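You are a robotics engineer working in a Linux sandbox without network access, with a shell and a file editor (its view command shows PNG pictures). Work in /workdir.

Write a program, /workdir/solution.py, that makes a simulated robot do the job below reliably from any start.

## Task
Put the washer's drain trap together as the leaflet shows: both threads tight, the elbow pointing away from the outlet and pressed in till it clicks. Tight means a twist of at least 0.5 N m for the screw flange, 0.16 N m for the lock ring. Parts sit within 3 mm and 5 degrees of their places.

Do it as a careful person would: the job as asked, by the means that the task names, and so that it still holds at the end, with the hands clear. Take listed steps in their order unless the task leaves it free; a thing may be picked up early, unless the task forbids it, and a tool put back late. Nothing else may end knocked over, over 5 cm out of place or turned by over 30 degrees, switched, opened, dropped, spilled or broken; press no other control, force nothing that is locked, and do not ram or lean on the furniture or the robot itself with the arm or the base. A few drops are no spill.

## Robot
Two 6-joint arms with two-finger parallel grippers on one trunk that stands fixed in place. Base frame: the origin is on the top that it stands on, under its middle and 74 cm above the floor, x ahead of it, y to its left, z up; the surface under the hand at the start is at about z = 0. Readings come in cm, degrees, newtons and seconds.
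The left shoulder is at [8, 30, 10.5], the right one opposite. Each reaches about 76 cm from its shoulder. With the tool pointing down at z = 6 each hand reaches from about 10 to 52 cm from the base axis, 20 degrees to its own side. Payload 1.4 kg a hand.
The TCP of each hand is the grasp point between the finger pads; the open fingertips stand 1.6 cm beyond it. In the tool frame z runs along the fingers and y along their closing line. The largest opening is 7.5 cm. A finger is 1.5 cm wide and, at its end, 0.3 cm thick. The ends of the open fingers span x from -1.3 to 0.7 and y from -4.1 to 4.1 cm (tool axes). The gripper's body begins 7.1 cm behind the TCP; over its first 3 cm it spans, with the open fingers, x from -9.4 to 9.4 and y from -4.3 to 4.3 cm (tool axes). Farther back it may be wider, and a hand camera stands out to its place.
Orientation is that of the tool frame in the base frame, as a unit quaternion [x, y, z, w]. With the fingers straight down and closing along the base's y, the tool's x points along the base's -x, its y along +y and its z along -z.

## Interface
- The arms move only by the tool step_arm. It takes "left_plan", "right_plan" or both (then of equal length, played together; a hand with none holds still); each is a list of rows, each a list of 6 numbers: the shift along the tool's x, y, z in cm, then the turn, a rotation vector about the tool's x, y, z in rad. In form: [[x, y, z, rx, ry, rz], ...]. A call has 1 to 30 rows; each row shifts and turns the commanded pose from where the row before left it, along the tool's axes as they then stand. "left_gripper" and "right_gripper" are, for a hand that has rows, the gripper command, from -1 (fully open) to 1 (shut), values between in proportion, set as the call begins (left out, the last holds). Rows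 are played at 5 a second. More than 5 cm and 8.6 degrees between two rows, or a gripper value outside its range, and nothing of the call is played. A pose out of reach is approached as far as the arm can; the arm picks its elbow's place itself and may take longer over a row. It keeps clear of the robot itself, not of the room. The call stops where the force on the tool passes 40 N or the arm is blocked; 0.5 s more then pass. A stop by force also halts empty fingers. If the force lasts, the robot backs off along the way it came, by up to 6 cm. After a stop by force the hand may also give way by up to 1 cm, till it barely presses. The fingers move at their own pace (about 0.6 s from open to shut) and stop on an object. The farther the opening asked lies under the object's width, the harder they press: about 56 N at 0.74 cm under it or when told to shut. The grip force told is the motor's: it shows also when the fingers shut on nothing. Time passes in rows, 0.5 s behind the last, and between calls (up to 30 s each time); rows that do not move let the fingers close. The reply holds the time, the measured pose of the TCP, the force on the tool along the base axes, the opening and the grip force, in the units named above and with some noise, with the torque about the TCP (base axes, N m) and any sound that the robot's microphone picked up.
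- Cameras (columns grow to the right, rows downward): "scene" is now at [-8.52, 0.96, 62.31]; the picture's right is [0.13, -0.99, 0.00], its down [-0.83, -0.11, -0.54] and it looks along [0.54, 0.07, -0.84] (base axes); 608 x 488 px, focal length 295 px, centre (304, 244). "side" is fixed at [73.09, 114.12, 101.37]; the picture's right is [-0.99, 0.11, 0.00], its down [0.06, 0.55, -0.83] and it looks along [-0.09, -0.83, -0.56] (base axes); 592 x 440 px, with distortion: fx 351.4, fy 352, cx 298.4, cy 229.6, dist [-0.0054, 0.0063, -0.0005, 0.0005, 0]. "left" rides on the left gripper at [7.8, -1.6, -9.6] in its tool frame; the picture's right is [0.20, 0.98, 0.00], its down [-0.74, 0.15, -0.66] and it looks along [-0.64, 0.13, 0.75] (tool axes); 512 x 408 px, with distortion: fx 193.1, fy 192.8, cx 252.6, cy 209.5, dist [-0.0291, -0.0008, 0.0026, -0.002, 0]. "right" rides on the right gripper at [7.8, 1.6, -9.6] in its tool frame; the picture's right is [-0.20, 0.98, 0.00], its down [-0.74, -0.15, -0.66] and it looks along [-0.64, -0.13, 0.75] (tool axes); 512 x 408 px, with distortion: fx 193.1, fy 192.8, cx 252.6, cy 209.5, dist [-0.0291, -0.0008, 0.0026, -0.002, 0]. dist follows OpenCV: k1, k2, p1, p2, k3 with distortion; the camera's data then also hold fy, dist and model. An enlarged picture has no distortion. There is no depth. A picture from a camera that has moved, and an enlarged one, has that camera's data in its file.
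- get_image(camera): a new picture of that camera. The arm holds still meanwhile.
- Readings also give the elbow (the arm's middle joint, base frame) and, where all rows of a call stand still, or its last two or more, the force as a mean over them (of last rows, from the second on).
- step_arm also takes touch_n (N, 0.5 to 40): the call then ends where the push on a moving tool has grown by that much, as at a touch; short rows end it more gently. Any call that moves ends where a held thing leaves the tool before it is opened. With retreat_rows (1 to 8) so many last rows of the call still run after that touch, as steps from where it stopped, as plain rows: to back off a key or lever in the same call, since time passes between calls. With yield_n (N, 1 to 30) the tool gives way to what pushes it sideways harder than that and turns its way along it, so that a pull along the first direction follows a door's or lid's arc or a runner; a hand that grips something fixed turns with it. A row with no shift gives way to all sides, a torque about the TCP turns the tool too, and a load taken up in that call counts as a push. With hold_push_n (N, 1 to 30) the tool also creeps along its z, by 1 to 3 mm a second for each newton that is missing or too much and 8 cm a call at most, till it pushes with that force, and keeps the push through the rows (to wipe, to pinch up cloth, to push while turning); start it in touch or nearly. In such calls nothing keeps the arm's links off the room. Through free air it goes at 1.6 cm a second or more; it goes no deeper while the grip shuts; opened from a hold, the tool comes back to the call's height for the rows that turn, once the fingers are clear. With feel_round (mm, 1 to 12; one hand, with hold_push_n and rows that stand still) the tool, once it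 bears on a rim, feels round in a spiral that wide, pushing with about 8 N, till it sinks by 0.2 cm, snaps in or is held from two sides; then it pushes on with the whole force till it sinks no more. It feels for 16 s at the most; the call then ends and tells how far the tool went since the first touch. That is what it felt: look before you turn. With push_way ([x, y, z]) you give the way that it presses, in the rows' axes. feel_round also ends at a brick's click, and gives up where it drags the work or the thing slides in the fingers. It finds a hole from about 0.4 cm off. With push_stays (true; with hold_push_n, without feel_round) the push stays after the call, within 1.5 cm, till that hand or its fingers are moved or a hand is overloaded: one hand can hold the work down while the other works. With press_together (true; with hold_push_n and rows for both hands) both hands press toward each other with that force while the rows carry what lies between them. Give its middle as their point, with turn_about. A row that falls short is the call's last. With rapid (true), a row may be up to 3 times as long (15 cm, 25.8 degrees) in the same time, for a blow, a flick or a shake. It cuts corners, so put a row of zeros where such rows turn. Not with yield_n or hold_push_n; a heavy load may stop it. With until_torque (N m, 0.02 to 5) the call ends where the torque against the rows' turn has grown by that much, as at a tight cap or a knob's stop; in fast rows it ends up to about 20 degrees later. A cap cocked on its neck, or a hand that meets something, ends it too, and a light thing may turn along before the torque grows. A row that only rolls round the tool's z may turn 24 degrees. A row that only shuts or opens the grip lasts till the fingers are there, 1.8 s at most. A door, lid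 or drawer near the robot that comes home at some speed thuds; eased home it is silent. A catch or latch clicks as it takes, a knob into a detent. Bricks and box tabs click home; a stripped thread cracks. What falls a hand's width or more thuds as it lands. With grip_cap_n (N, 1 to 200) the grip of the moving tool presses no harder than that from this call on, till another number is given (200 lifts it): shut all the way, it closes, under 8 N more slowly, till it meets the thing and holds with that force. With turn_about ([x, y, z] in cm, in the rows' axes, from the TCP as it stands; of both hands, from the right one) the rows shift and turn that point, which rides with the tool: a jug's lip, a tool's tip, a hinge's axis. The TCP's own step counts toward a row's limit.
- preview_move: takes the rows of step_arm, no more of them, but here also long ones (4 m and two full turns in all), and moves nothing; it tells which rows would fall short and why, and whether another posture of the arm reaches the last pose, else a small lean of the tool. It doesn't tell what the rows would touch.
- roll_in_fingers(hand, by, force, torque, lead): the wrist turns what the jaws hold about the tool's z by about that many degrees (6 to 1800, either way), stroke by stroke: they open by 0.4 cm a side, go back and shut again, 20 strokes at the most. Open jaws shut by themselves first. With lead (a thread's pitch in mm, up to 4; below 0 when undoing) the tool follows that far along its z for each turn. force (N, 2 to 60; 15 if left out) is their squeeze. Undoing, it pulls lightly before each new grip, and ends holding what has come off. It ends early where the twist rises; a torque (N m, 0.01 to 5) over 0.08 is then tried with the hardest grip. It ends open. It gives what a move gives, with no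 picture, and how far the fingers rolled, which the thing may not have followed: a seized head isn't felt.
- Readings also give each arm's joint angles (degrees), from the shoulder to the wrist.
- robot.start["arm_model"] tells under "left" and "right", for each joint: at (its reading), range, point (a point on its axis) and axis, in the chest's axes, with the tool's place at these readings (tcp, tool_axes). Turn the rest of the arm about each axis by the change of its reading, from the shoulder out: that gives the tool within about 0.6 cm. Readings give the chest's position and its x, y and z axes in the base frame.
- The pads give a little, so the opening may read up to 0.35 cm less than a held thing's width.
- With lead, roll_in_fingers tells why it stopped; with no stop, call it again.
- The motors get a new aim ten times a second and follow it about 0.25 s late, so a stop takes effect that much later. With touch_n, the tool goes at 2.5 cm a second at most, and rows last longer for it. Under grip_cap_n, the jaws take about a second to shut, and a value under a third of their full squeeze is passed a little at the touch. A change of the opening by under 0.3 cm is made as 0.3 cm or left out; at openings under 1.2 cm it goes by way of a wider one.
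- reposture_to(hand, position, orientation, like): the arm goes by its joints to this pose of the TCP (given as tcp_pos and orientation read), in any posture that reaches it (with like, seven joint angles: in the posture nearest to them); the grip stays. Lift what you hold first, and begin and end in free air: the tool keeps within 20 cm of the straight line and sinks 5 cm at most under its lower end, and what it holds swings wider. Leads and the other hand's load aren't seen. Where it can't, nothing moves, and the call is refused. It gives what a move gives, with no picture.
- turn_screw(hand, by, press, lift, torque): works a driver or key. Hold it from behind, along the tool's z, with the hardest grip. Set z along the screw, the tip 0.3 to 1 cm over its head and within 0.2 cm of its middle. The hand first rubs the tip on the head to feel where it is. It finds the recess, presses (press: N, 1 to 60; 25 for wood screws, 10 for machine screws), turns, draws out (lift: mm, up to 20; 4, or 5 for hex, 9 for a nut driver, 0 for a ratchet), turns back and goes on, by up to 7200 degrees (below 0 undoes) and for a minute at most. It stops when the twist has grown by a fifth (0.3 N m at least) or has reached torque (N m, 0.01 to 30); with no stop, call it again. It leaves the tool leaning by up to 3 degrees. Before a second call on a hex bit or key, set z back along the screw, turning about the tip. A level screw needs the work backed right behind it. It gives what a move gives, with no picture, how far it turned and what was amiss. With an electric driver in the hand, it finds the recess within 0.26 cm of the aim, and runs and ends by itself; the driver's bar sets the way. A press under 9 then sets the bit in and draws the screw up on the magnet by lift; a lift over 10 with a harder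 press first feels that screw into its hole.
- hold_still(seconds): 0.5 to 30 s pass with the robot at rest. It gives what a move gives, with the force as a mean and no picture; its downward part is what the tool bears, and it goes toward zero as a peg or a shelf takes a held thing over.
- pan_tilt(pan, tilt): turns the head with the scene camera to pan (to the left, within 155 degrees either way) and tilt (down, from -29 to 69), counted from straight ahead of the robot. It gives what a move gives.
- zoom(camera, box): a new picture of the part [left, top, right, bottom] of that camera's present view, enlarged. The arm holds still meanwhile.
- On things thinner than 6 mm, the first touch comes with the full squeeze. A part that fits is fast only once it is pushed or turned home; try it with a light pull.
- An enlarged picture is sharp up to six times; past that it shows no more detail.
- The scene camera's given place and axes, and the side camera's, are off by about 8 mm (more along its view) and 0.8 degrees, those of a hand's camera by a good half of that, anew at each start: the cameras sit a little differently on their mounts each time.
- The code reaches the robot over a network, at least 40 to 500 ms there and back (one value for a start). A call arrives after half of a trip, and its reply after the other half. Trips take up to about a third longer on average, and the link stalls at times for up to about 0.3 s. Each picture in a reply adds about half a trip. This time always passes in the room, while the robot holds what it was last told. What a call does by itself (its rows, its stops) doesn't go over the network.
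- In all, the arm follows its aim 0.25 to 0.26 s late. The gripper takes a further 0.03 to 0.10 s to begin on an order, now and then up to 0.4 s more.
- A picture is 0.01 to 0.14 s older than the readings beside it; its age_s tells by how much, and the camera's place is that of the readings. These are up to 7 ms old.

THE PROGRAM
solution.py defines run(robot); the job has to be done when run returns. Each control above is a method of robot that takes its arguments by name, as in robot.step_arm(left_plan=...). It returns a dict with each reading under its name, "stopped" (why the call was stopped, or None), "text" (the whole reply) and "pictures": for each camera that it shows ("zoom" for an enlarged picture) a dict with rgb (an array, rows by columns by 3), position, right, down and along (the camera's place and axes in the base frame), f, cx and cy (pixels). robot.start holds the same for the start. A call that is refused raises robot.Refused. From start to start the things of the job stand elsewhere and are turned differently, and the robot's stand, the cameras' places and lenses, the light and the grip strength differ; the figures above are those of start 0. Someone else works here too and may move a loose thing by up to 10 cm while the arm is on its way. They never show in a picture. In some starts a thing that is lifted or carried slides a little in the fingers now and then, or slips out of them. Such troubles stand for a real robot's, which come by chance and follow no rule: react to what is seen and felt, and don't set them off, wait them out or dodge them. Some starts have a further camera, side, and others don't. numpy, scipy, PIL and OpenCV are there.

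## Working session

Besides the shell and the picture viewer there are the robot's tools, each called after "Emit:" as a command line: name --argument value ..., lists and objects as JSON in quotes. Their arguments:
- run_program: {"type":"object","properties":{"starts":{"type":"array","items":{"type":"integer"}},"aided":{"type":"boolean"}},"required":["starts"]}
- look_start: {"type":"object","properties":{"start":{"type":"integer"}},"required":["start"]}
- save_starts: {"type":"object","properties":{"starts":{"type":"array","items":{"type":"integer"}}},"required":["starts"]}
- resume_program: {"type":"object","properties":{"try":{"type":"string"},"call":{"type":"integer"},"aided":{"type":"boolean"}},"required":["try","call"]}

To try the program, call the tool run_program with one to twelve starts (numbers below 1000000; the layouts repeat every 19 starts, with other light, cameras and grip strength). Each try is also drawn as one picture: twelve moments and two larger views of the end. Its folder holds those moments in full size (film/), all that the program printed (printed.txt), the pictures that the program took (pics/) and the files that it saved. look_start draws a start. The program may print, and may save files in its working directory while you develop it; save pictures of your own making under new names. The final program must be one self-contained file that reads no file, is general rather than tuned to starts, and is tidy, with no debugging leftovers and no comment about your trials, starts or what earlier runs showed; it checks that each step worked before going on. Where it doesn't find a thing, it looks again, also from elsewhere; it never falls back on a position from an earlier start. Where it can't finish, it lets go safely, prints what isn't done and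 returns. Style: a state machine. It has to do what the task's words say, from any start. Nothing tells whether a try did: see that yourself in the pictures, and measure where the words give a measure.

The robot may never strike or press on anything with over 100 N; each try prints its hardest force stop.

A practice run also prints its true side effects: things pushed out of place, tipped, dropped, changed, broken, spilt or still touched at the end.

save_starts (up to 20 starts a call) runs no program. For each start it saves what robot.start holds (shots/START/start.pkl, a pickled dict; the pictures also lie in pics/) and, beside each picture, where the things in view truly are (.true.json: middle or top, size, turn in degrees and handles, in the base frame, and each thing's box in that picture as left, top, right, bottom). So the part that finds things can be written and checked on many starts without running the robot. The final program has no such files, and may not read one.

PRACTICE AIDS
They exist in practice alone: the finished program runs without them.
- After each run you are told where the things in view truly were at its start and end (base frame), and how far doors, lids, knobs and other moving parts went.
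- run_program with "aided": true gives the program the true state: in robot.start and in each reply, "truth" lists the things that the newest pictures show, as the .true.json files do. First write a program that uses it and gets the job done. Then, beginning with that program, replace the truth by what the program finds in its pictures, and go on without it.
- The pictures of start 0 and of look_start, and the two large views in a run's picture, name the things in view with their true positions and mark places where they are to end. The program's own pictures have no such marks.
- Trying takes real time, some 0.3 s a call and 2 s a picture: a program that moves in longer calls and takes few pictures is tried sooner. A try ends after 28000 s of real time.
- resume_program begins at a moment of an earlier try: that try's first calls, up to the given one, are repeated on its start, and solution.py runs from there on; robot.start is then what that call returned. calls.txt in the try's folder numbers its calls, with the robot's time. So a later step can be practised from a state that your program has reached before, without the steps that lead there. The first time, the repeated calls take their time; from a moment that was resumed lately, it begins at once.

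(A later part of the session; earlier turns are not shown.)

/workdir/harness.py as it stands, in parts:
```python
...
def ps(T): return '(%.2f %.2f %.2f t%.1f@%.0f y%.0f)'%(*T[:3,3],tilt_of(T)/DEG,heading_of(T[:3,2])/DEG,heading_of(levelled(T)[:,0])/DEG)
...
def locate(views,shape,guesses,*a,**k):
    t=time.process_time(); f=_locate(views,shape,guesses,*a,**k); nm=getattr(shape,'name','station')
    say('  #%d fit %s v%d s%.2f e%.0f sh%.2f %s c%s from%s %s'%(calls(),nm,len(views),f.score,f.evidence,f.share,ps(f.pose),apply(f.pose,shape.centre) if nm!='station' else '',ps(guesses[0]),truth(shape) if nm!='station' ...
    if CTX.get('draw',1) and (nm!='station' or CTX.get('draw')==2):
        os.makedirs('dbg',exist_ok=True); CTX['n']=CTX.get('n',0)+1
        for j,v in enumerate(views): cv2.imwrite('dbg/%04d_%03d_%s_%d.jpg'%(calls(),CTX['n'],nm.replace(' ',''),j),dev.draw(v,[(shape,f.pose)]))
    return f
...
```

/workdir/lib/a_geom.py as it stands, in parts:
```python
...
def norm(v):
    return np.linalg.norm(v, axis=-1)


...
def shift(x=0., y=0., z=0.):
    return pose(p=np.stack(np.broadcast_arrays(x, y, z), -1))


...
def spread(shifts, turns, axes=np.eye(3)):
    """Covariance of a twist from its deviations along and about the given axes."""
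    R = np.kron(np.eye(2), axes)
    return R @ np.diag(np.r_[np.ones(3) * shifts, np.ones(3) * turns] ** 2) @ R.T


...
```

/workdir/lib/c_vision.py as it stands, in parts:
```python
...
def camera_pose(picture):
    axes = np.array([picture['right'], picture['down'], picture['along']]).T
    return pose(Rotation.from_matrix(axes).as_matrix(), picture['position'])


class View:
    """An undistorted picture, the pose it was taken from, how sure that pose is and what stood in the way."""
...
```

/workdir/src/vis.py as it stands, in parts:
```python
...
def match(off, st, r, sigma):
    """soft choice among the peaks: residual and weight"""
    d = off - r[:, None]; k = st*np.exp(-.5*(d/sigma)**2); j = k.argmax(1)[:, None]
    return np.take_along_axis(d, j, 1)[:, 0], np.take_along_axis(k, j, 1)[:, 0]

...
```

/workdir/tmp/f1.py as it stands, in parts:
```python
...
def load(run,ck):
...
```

View /workdir/tmp/c.png

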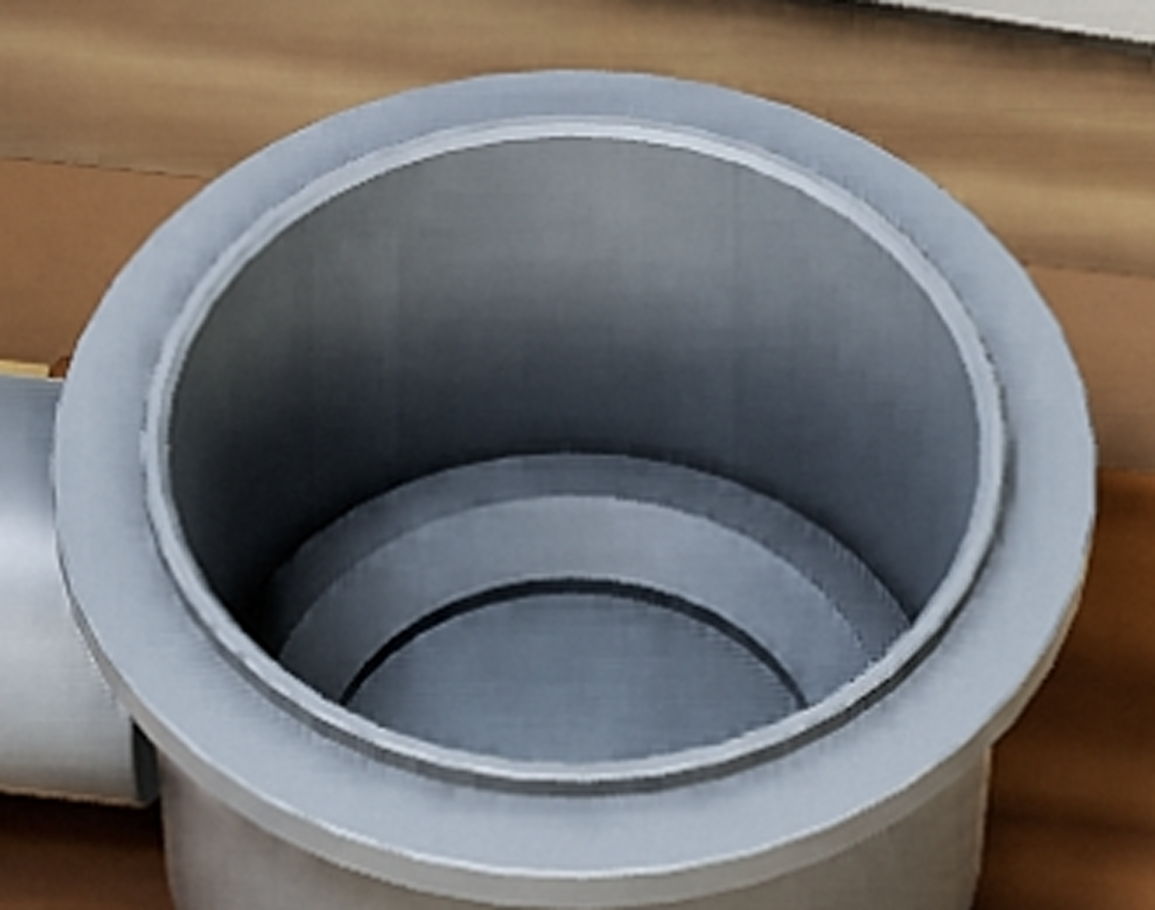

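```bash
cd /workdir; cat > tmp/seat.py <<'E'
import sys,json; sys.path[:0]=['/workdir/lib','/workdir']
from harness import *
from PIL import Image
j=json.load(open('runs/001_start0/pics/008_zoom.json')); print(j)
pic=dict(j); pic['rgb']=np.array(Image.open('runs/001_start0/pics/008_zoom.png').convert('RGB'))
for a,b in (('position','pos'),): 
    if a not in pic: pic[a]=pic[b]
v=View(pic,camera_pose(pic),spread(.01,.05*DEG),[],np.zeros(2))
CTX['draw']=0
f=c_vision.locate([v],STATION,[shift(36.5,7,0)],spread(1.,2*DEG),3,.2,4,POT_TOP); print(f.score,ps(f.pose))
def px(p): return np.array(p)/3.5+[130,40]-.5+.5/3.5
for name,pts in dict(ledge=[(560,453),(300,575),(880,575)],funnel=[(560,496),(290,640),(870,650),(400,535),(760,550)],lip=[(560,577),(345,700),(805,700),(440,610),(700,605)],floor=[(560,592),(370,685),(790,700),(440,622),(700,620)]).items():
    u=np.array([px(p) for p in pts]); rays=np.c_[(u-v.middle)/v.f,np.ones(len(u))]@(inv(f.pose)@v.camera)[:3,:3].T; eye=(inv(f.pose)@v.camera)[:3,3]
    for z in (3.3,3.5,3.7,3.9,4.1,4.3,4.5,4.8):
        p=eye+rays*((z-eye[2])/rays[:,2])[:,None]; print(name,z,norm(p[:,:2]))
E
python3 tmp/seat.py
```

```text
{'position': [-8.52, 0.96, 62.31], 'right': [0.1272, -0.9919, 0.0], 'down': [-0.8336, -0.1069, -0.5419], 'along': [0.5375, 0.0689, -0.8405], 'f': 1792.5, 'cx': 297.9, 'cy': 420.3, 'age_s': 0.108}
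0.7470057839304567 (36.49 6.92 -0.09 t0.6@-148 y-0)
ledge 3.3 [5.56 4.91 5.22]
ledge 3.5 [5.39 4.78 5.1 ]
ledge 3.7 [5.22 4.66 4.98]
ledge 3.9 [5.05 4.53 4.86]
ledge 4.1 [4.88 4.42 4.75]
ledge 4.3 [4.71 4.3  4.64]
ledge 4.5 [4.54 4.19 4.53]
ledge 4.8 [4.29 4.02 4.37]
funnel 3.3 [4.87 4.3  4.36 4.74 4.63]
funnel 3.5 [4.71 4.19 4.26 4.59 4.49]
funnel 3.7 [4.54 4.09 4.17 4.44 4.34]
funnel 3.9 [4.37 3.99 4.08 4.3  4.2 ]
funnel 4.1 [4.21 3.9  3.99 4.15 4.06]
funnel 4.3 [4.04 3.81 3.91 4.   3.92]
funnel 4.5 [3.87 3.73 3.83 3.86 3.78]
funnel 4.8 [3.62 3.61 3.73 3.65 3.57]
lip 3.3 [3.6  3.22 3.28 3.48 3.53]
lip 3.5 [3.44 3.13 3.19 3.33 3.38]
lip 3.7 [3.28 3.05 3.11 3.19 3.24]
lip 3.9 [3.12 2.97 3.03 3.05 3.09]
lip 4.1 [2.95 2.9  2.96 2.91 2.95]
lip 4.3 [2.79 2.84 2.9  2.77 2.81]
lip 4.5 [2.63 2.78 2.84 2.64 2.67]
lip 4.8 [2.39 2.71 2.77 2.45 2.47]
floor 3.3 [3.37 3.11 3.13 3.31 3.32]
floor 3.5 [3.21 3.   3.03 3.17 3.18]
floor 3.7 [3.05 2.91 2.95 3.03 3.03]
floor 3.9 [2.89 2.82 2.87 2.89 2.89]
floor 4.1 [2.73 2.73 2.8  2.76 2.76]
floor 4.3 [2.56 2.65 2.73 2.63 2.62]
floor 4.5 [2.4  2.58 2.67 2.5  2.49]
floor 4.8 [2.16 2.49 2.6  2.31 2.3 ]
```

```bash
cd /workdir; cat > tmp/texts.py <<'E'
import pickle,glob,re,collections
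c=collections.Counter(); ex={}
keys=set()
for f in sorted(glob.glob('runs/0[123]*/log.pkl')):
    try: L=pickle.load(open(f,'rb'))
    except Exception as e: continue
    for e in L:
        if not(isinstance(e,tuple) and len(e)==3 and isinstance(e[2],dict) and 'text' in e[2]): continue
        keys|=set(e[2])
        for l in e[2]['text'].split('\n'):
            if re.match(r'(t:|left_|right_|chest|head|truth)',l): continue
            k=(e[0],re.sub(r'-?[\d.]+','N',l)[:150]); c[k]+=1; ex[k]=(f,l,e[2].get('stopped'))
for k,n in c.most_common(40): print(n,k[0],ex[k][0][5:-8],ex[k][1][:520],'||',str(ex[k][2])[:60])
print(keys)
E
python3 tmp/texts.py
```

```text
1259 step_arm 029_start0 right joints allow a turn about the tool's z of: [180.0, -60.0] || None
802 zoom 033_start0 2.33 times; it has an f, cx and cy of its own || None
798 step_arm 033_start0 left joints allow a turn about the tool's z of: [200.0, -20.0] || None
17 start 033_start0 2.31 times; it has an f, cx and cy of its own || None
4 start 027_start0 left joints allow a turn about the tool's z of: [120.0, -120.0] || None
4 step_arm 019_start0 left hand out of reach, approached as far as the arm can: row 1 (row 1: the arm would meet the other arm; short by 0.3 cm and 0.0 degrees) || None
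2 step_arm 022_start0 the right tool went since the first touch: [0.02, 0.03, -0.13] || None
2 step_arm 025_start0 stopped in row 12 (right hand): the torque grew by the amount asked; the commanded pose is now the measured one || stopped in row 12 (right hand): the torque grew by the amoun
2 step_arm 027_start0 stopped in row 15 (left hand): the torque grew by the amount asked; the commanded pose is now the measured one || stopped in row 15 (left hand): the torque grew by the amount
1 step_arm 011_start0 stopped in row 3 (right hand): the force on the tool changed by as much as was asked; the commanded pose now lies on the row's line, as far along as the tool got || stopped in row 3 (right hand): the force on the tool changed
{'0.93 times; it has an f, cx and cy of its own', '1.02 times; it has an f, cx and cy of its own', '3.36 times; it has an f, cx and cy of its own', 'right_elbow', '1.71 times; it has an f, cx and cy of its own', '4.05 times; it has an f, cx and cy of its own', 'stopped in row 12 (right hand)', '3.85 times; it has an f, cx and cy of its own', 'left_elbow', '1.47 times; it has an f, cx and cy of its own', '2.07 times; it has an f, cx and cy of its own', '4.29 times; it has an f, cx and cy of its own', 'left_orientation', '1.41 times; it has an f, cx and cy of its own', '2.26 times; it has an f, cx and cy of its own', '1.55 times; it has an f, cx and cy of its own', '1.18 times; it has an f, cx and cy of its own', '1.79 times; it has an f, cx and cy of its own', '3.52 times; it has an f, cx and cy of its own', '1.10 times; it has an f, cx and cy of its own', '4.13 times; it has an f, cx and cy of its own', '1.76 times; it has an f, cx and cy of its own', '2.45 times; it has an f, cx and cy of its own', '1.74 times; it has an f, cx and cy of its own', 'left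 hand out of reach, approached as far as the arm can', '3.24 times; it has an f, cx and cy of its own', '2.00 times; it has an f, cx and cy of its own', '2.93 times; it has an f, cx and cy of its own', '1.57 times; it has an f, cx and cy of its own', '1.49 times; it has an f, cx and cy of its own', 'left_mean force', '3.25 times; it has an f, cx and cy of its own', 'right_gripper_width', '4.06 times; it has an f, cx and cy of its own', '2.12 times; it has an f, cx and cy of its own', '3.22 times; it has an f, cx and cy of its own', '2.28 times; it has an f, cx and cy of its own', 'right_orientation', '2.27 times; it has an f, cx and cy of its own', 't', '3.04 times; it has an f, cx and cy of its own', '3.00 times; it has an f, cx and cy of its own', '2.30 times; it has an f, cx and cy of its own', '2.71 times; it has an f, cx and cy of its own', '1.82 times; it has an f, cx and cy of its own', '2.47 times; it has an f, cx and cy of its own', '1.77 times; it has an f, cx and cy of its own', '3.05 times; it has an f, cx and cy of its own', '1.35 times; it has an f, cx and cy of its own', '2.79 times; it has an f, cx and cy of its own', '1.16 times; it has an f, cx and cy of its own', '1.20 times; it has an f, cx and cy of its own', '2.97 times; it has an f, cx and cy of its own', '2.43 times; it has an f, cx and cy of its own', '1.50 times; it has an f, cx and cy of its own', '2.35 times; it has an f, cx and cy of its own', '2.25 times; it has an f, cx and cy of its own', '4.00 times; it has an f, cx and cy of its own', '3.86 times; it has an f, cx and cy of its own', '1.52 times; it has an f, cx and cy of its own', '3.34 times; it has an f, cx and cy of its own', '1.15 times; it has an f, cx and cy of its own', '1.75 times; it has an f, cx and cy of its own', "left joints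 allow a turn about the tool's z of", '1.43 times; it has an f, cx and cy of its own', '3.12 times; it has an f, cx and cy of its own', '1.48 times; it has an f, cx and cy of its own', '3.51 times; it has an f, cx and cy of its own', '1.08 times; it has an f, cx and cy of its own', '3.29 times; it has an f, cx and cy of its own', '1.59 times; it has an f, cx and cy of its own', '3.27 times; it has an f, cx and cy of its own', '0.90 times; it has an f, cx and cy of its own', '3.82 times; it has an f, cx and cy of its own', '2.11 times; it has an f, cx and cy of its own', '3.42 times; it has an f, cx and cy of its own', '1.44 times; it has an f, cx and cy of its own', '1.72 times; it has an f, cx and cy of its own', '0.87 times; it has an f, cx and cy of its own', '1.78 times; it has an f, cx and cy of its own', '2.72 times; it has an f, cx and cy of its own', '3.47 times; it has an f, cx and cy of its own', '0.91 times; it has an f, cx and cy of its own', '2.04 times; it has an f, cx and cy of its own', '1.84 times; it has an f, cx and cy of its own', '2.99 times; it has an f, cx and cy of its own', '1.66 times; it has an f, cx and cy of its own', '4.44 times; it has an f, cx and cy of its own', '2.06 times; it has an f, cx and cy of its own', '2.18 times; it has an f, cx and cy of its own', '1.68 times; it has an f, cx and cy of its own', '1.24 times; it has an f, cx and cy of its own', '2.02 times; it has an f, cx and cy of its own', '1.54 times; it has an f, cx and cy of its own', '3.23 times; it has an f, cx and cy of its own', '3.09 times; it has an f, cx and cy of its own', '2.92 times; it has an f, cx and cy of its own', '2.40 times; it has an f, cx and cy of its own', 'right_torque', '2.03 times; it has an f, cx and cy of its own', '1.13 times; it has an f, cx and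 cy of its own', 'the right tool went since the first touch', '2.39 times; it has an f, cx and cy of its own', '2.31 times; it has an f, cx and cy of its own', 'head pan, tilt', '1.28 times; it has an f, cx and cy of its own', '1.36 times; it has an f, cx and cy of its own', '1.27 times; it has an f, cx and cy of its own', '3.69 times; it has an f, cx and cy of its own', '1.96 times; it has an f, cx and cy of its own', '2.34 times; it has an f, cx and cy of its own', '1.19 times; it has an f, cx and cy of its own', '2.85 times; it has an f, cx and cy of its own', '1.29 times; it has an f, cx and cy of its own', '1.33 times; it has an f, cx and cy of its own', '2.09 times; it has an f, cx and cy of its own', '2.01 times; it has an f, cx and cy of its own', '1.30 times; it has an f, cx and cy of its own', 'chest position', '1.09 times; it has an f, cx and cy of its own', '1.11 times; it has an f, cx and cy of its own', '3.26 times; it has an f, cx and cy of its own', '2.19 times; it has an f, cx and cy of its own', '1.90 times; it has an f, cx and cy of its own', '1.86 times; it has an f, cx and cy of its own', '2.80 times; it has an f, cx and cy of its own', '1.92 times; it has an f, cx and cy of its own', '1.05 times; it has an f, cx and cy of its own', '1.56 times; it has an f, cx and cy of its own', '1.42 times; it has an f, cx and cy of its own', '1.85 times; it has an f, cx and cy of its own', '0.89 times; it has an f, cx and cy of its own', '4.36 times; it has an f, cx and cy of its own', 'stopped in row 3 (right hand)', '1.65 times; it has an f, cx and cy of its own', '1.40 times; it has an f, cx and cy of its own', '1.34 times; it has an f, cx and cy of its own', '2.76 times; it has an f, cx and cy of its own', '1.04 times; it has an f, cx and cy of its own', '1.87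 times; it has an f, cx and cy of its own', '0.99 times; it has an f, cx and cy of its own', '4.18 times; it has an f, cx and cy of its own', '3.02 times; it has an f, cx and cy of its own', '3.89 times; it has an f, cx and cy of its own', "right joints allow a turn about the tool's z of", '3.13 times; it has an f, cx and cy of its own', '1.73 times; it has an f, cx and cy of its own', '2.89 times; it has an f, cx and cy of its own', '1.21 times; it has an f, cx and cy of its own', '2.63 times; it has an f, cx and cy of its own', '2.05 times; it has an f, cx and cy of its own', '3.06 times; it has an f, cx and cy of its own', '3.07 times; it has an f, cx and cy of its own', '1.07 times; it has an f, cx and cy of its own', '2.20 times; it has an f, cx and cy of its own', '1.32 times; it has an f, cx and cy of its own', 'right_tcp_pos', '2.32 times; it has an f, cx and cy of its own', '2.44 times; it has an f, cx and cy of its own', '4.32 times; it has an f, cx and cy of its own', '1.81 times; it has an f, cx and cy of its own', '1.22 times; it has an f, cx and cy of its own', '2.49 times; it has an f, cx and cy of its own', '0.92 times; it has an f, cx and cy of its own', '4.02 times; it has an f, cx and cy of its own', '2.16 times; it has an f, cx and cy of its own', '1.62 times; it has an f, cx and cy of its own', '2.90 times; it has an f, cx and cy of its own', '0.98 times; it has an f, cx and cy of its own', '1.94 times; it has an f, cx and cy of its own', '1.01 times; it has an f, cx and cy of its own', '1.91 times; it has an f, cx and cy of its own', '0.97 times; it has an f, cx and cy of its own', '2.54 times; it has an f, cx and cy of its own', '3.19 times; it has an f, cx and cy of its own', '2.88 times; it has an f, cx and cy of its own', '4.10 times; it has an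 f, cx and cy of its own', '3.61 times; it has an f, cx and cy of its own', '1.38 times; it has an f, cx and cy of its own', 'truth', '1.51 times; it has an f, cx and cy of its own', 'text', 'stopped', '1.14 times; it has an f, cx and cy of its own', '0.94 times; it has an f, cx and cy of its own', '2.70 times; it has an f, cx and cy of its own', '2.66 times; it has an f, cx and cy of its own', '1.45 times; it has an f, cx and cy of its own', '1.60 times; it has an f, cx and cy of its own', '2.22 times; it has an f, cx and cy of its own', '1.61 times; it has an f, cx and cy of its own', '1.67 times; it has an f, cx and cy of its own', '2.23 times; it has an f, cx and cy of its own', '3.11 times; it has an f, cx and cy of its own', '3.35 times; it has an f, cx and cy of its own', '2.13 times; it has an f, cx and cy of its own', '3.31 times; it has an f, cx and cy of its own', '3.81 times; it has an f, cx and cy of its own', '2.10 times; it has an f, cx and cy of its own', '3.28 times; it has an f, cx and cy of its own', 'right_grasp_force', '0.88 times; it has an f, cx and cy of its own', 'stopped in row 15 (left hand)', '4.08 times; it has an f, cx and cy of its own', '1.31 times; it has an f, cx and cy of its own', '2.53 times; it has an f, cx and cy of its own', '1.83 times; it has an f, cx and cy of its own', '3.01 times; it has an f, cx and cy of its own', '1.00 times; it has an f, cx and cy of its own', 'left_grasp_force', '1.80 times; it has an f, cx and cy of its own', '1.12 times; it has an f, cx and cy of its own', '2.48 times; it has an f, cx and cy of its own', 'right_joint angles', '0.96 times; it has an f, cx and cy of its own', 'left_wrist_force', 'arm_model', '2.33 times; it has an f, cx and cy of its own', '1.70 times; it has an f, cx and cy of its own',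 '3.41 times; it has an f, cx and cy of its own', '1.69 times; it has an f, cx and cy of its own', '1.46 times; it has an f, cx and cy of its own', '4.47 times; it has an f, cx and cy of its own', '3.57 times; it has an f, cx and cy of its own', 'left_gripper_width', '2.17 times; it has an f, cx and cy of its own', '1.17 times; it has an f, cx and cy of its own', '1.23 times; it has an f, cx and cy of its own', 'left_joint angles', '3.16 times; it has an f, cx and cy of its own', '1.58 times; it has an f, cx and cy of its own', '1.37 times; it has an f, cx and cy of its own', '1.63 times; it has an f, cx and cy of its own', '2.82 times; it has an f, cx and cy of its own', '1.64 times; it has an f, cx and cy of its own', '2.15 times; it has an f, cx and cy of its own', '0.95 times; it has an f, cx and cy of its own', 'right_mean force', 'right_wrist_force', '2.51 times; it has an f, cx and cy of its own', 'left_torque', 'chest axes', '4.40 times; it has an f, cx and cy of its own', '1.53 times; it has an f, cx and cy of its own', '2.64 times; it has an f, cx and cy of its own', '3.10 times; it has an f, cx and cy of its own', '2.37 times; it has an f, cx and cy of its own', '1.26 times; it has an f, cx and cy of its own', '1.25 times; it has an f, cx and cy of its own', '2.84 times; it has an f, cx and cy of its own', '3.44 times; it has an f, cx and cy of its own', '1.06 times; it has an f, cx and cy of its own', '1.89 times; it has an f, cx and cy of its own', 'stopped in row 6 (left hand)', '2.21 times; it has an f, cx and cy of its own', '2.87 times; it has an f, cx and cy of its own', 'pictures', 'left_tcp_pos', '1.99 times; it has an f, cx and cy of its own', '3.45 times; it has an f, cx and cy of its own'}
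```

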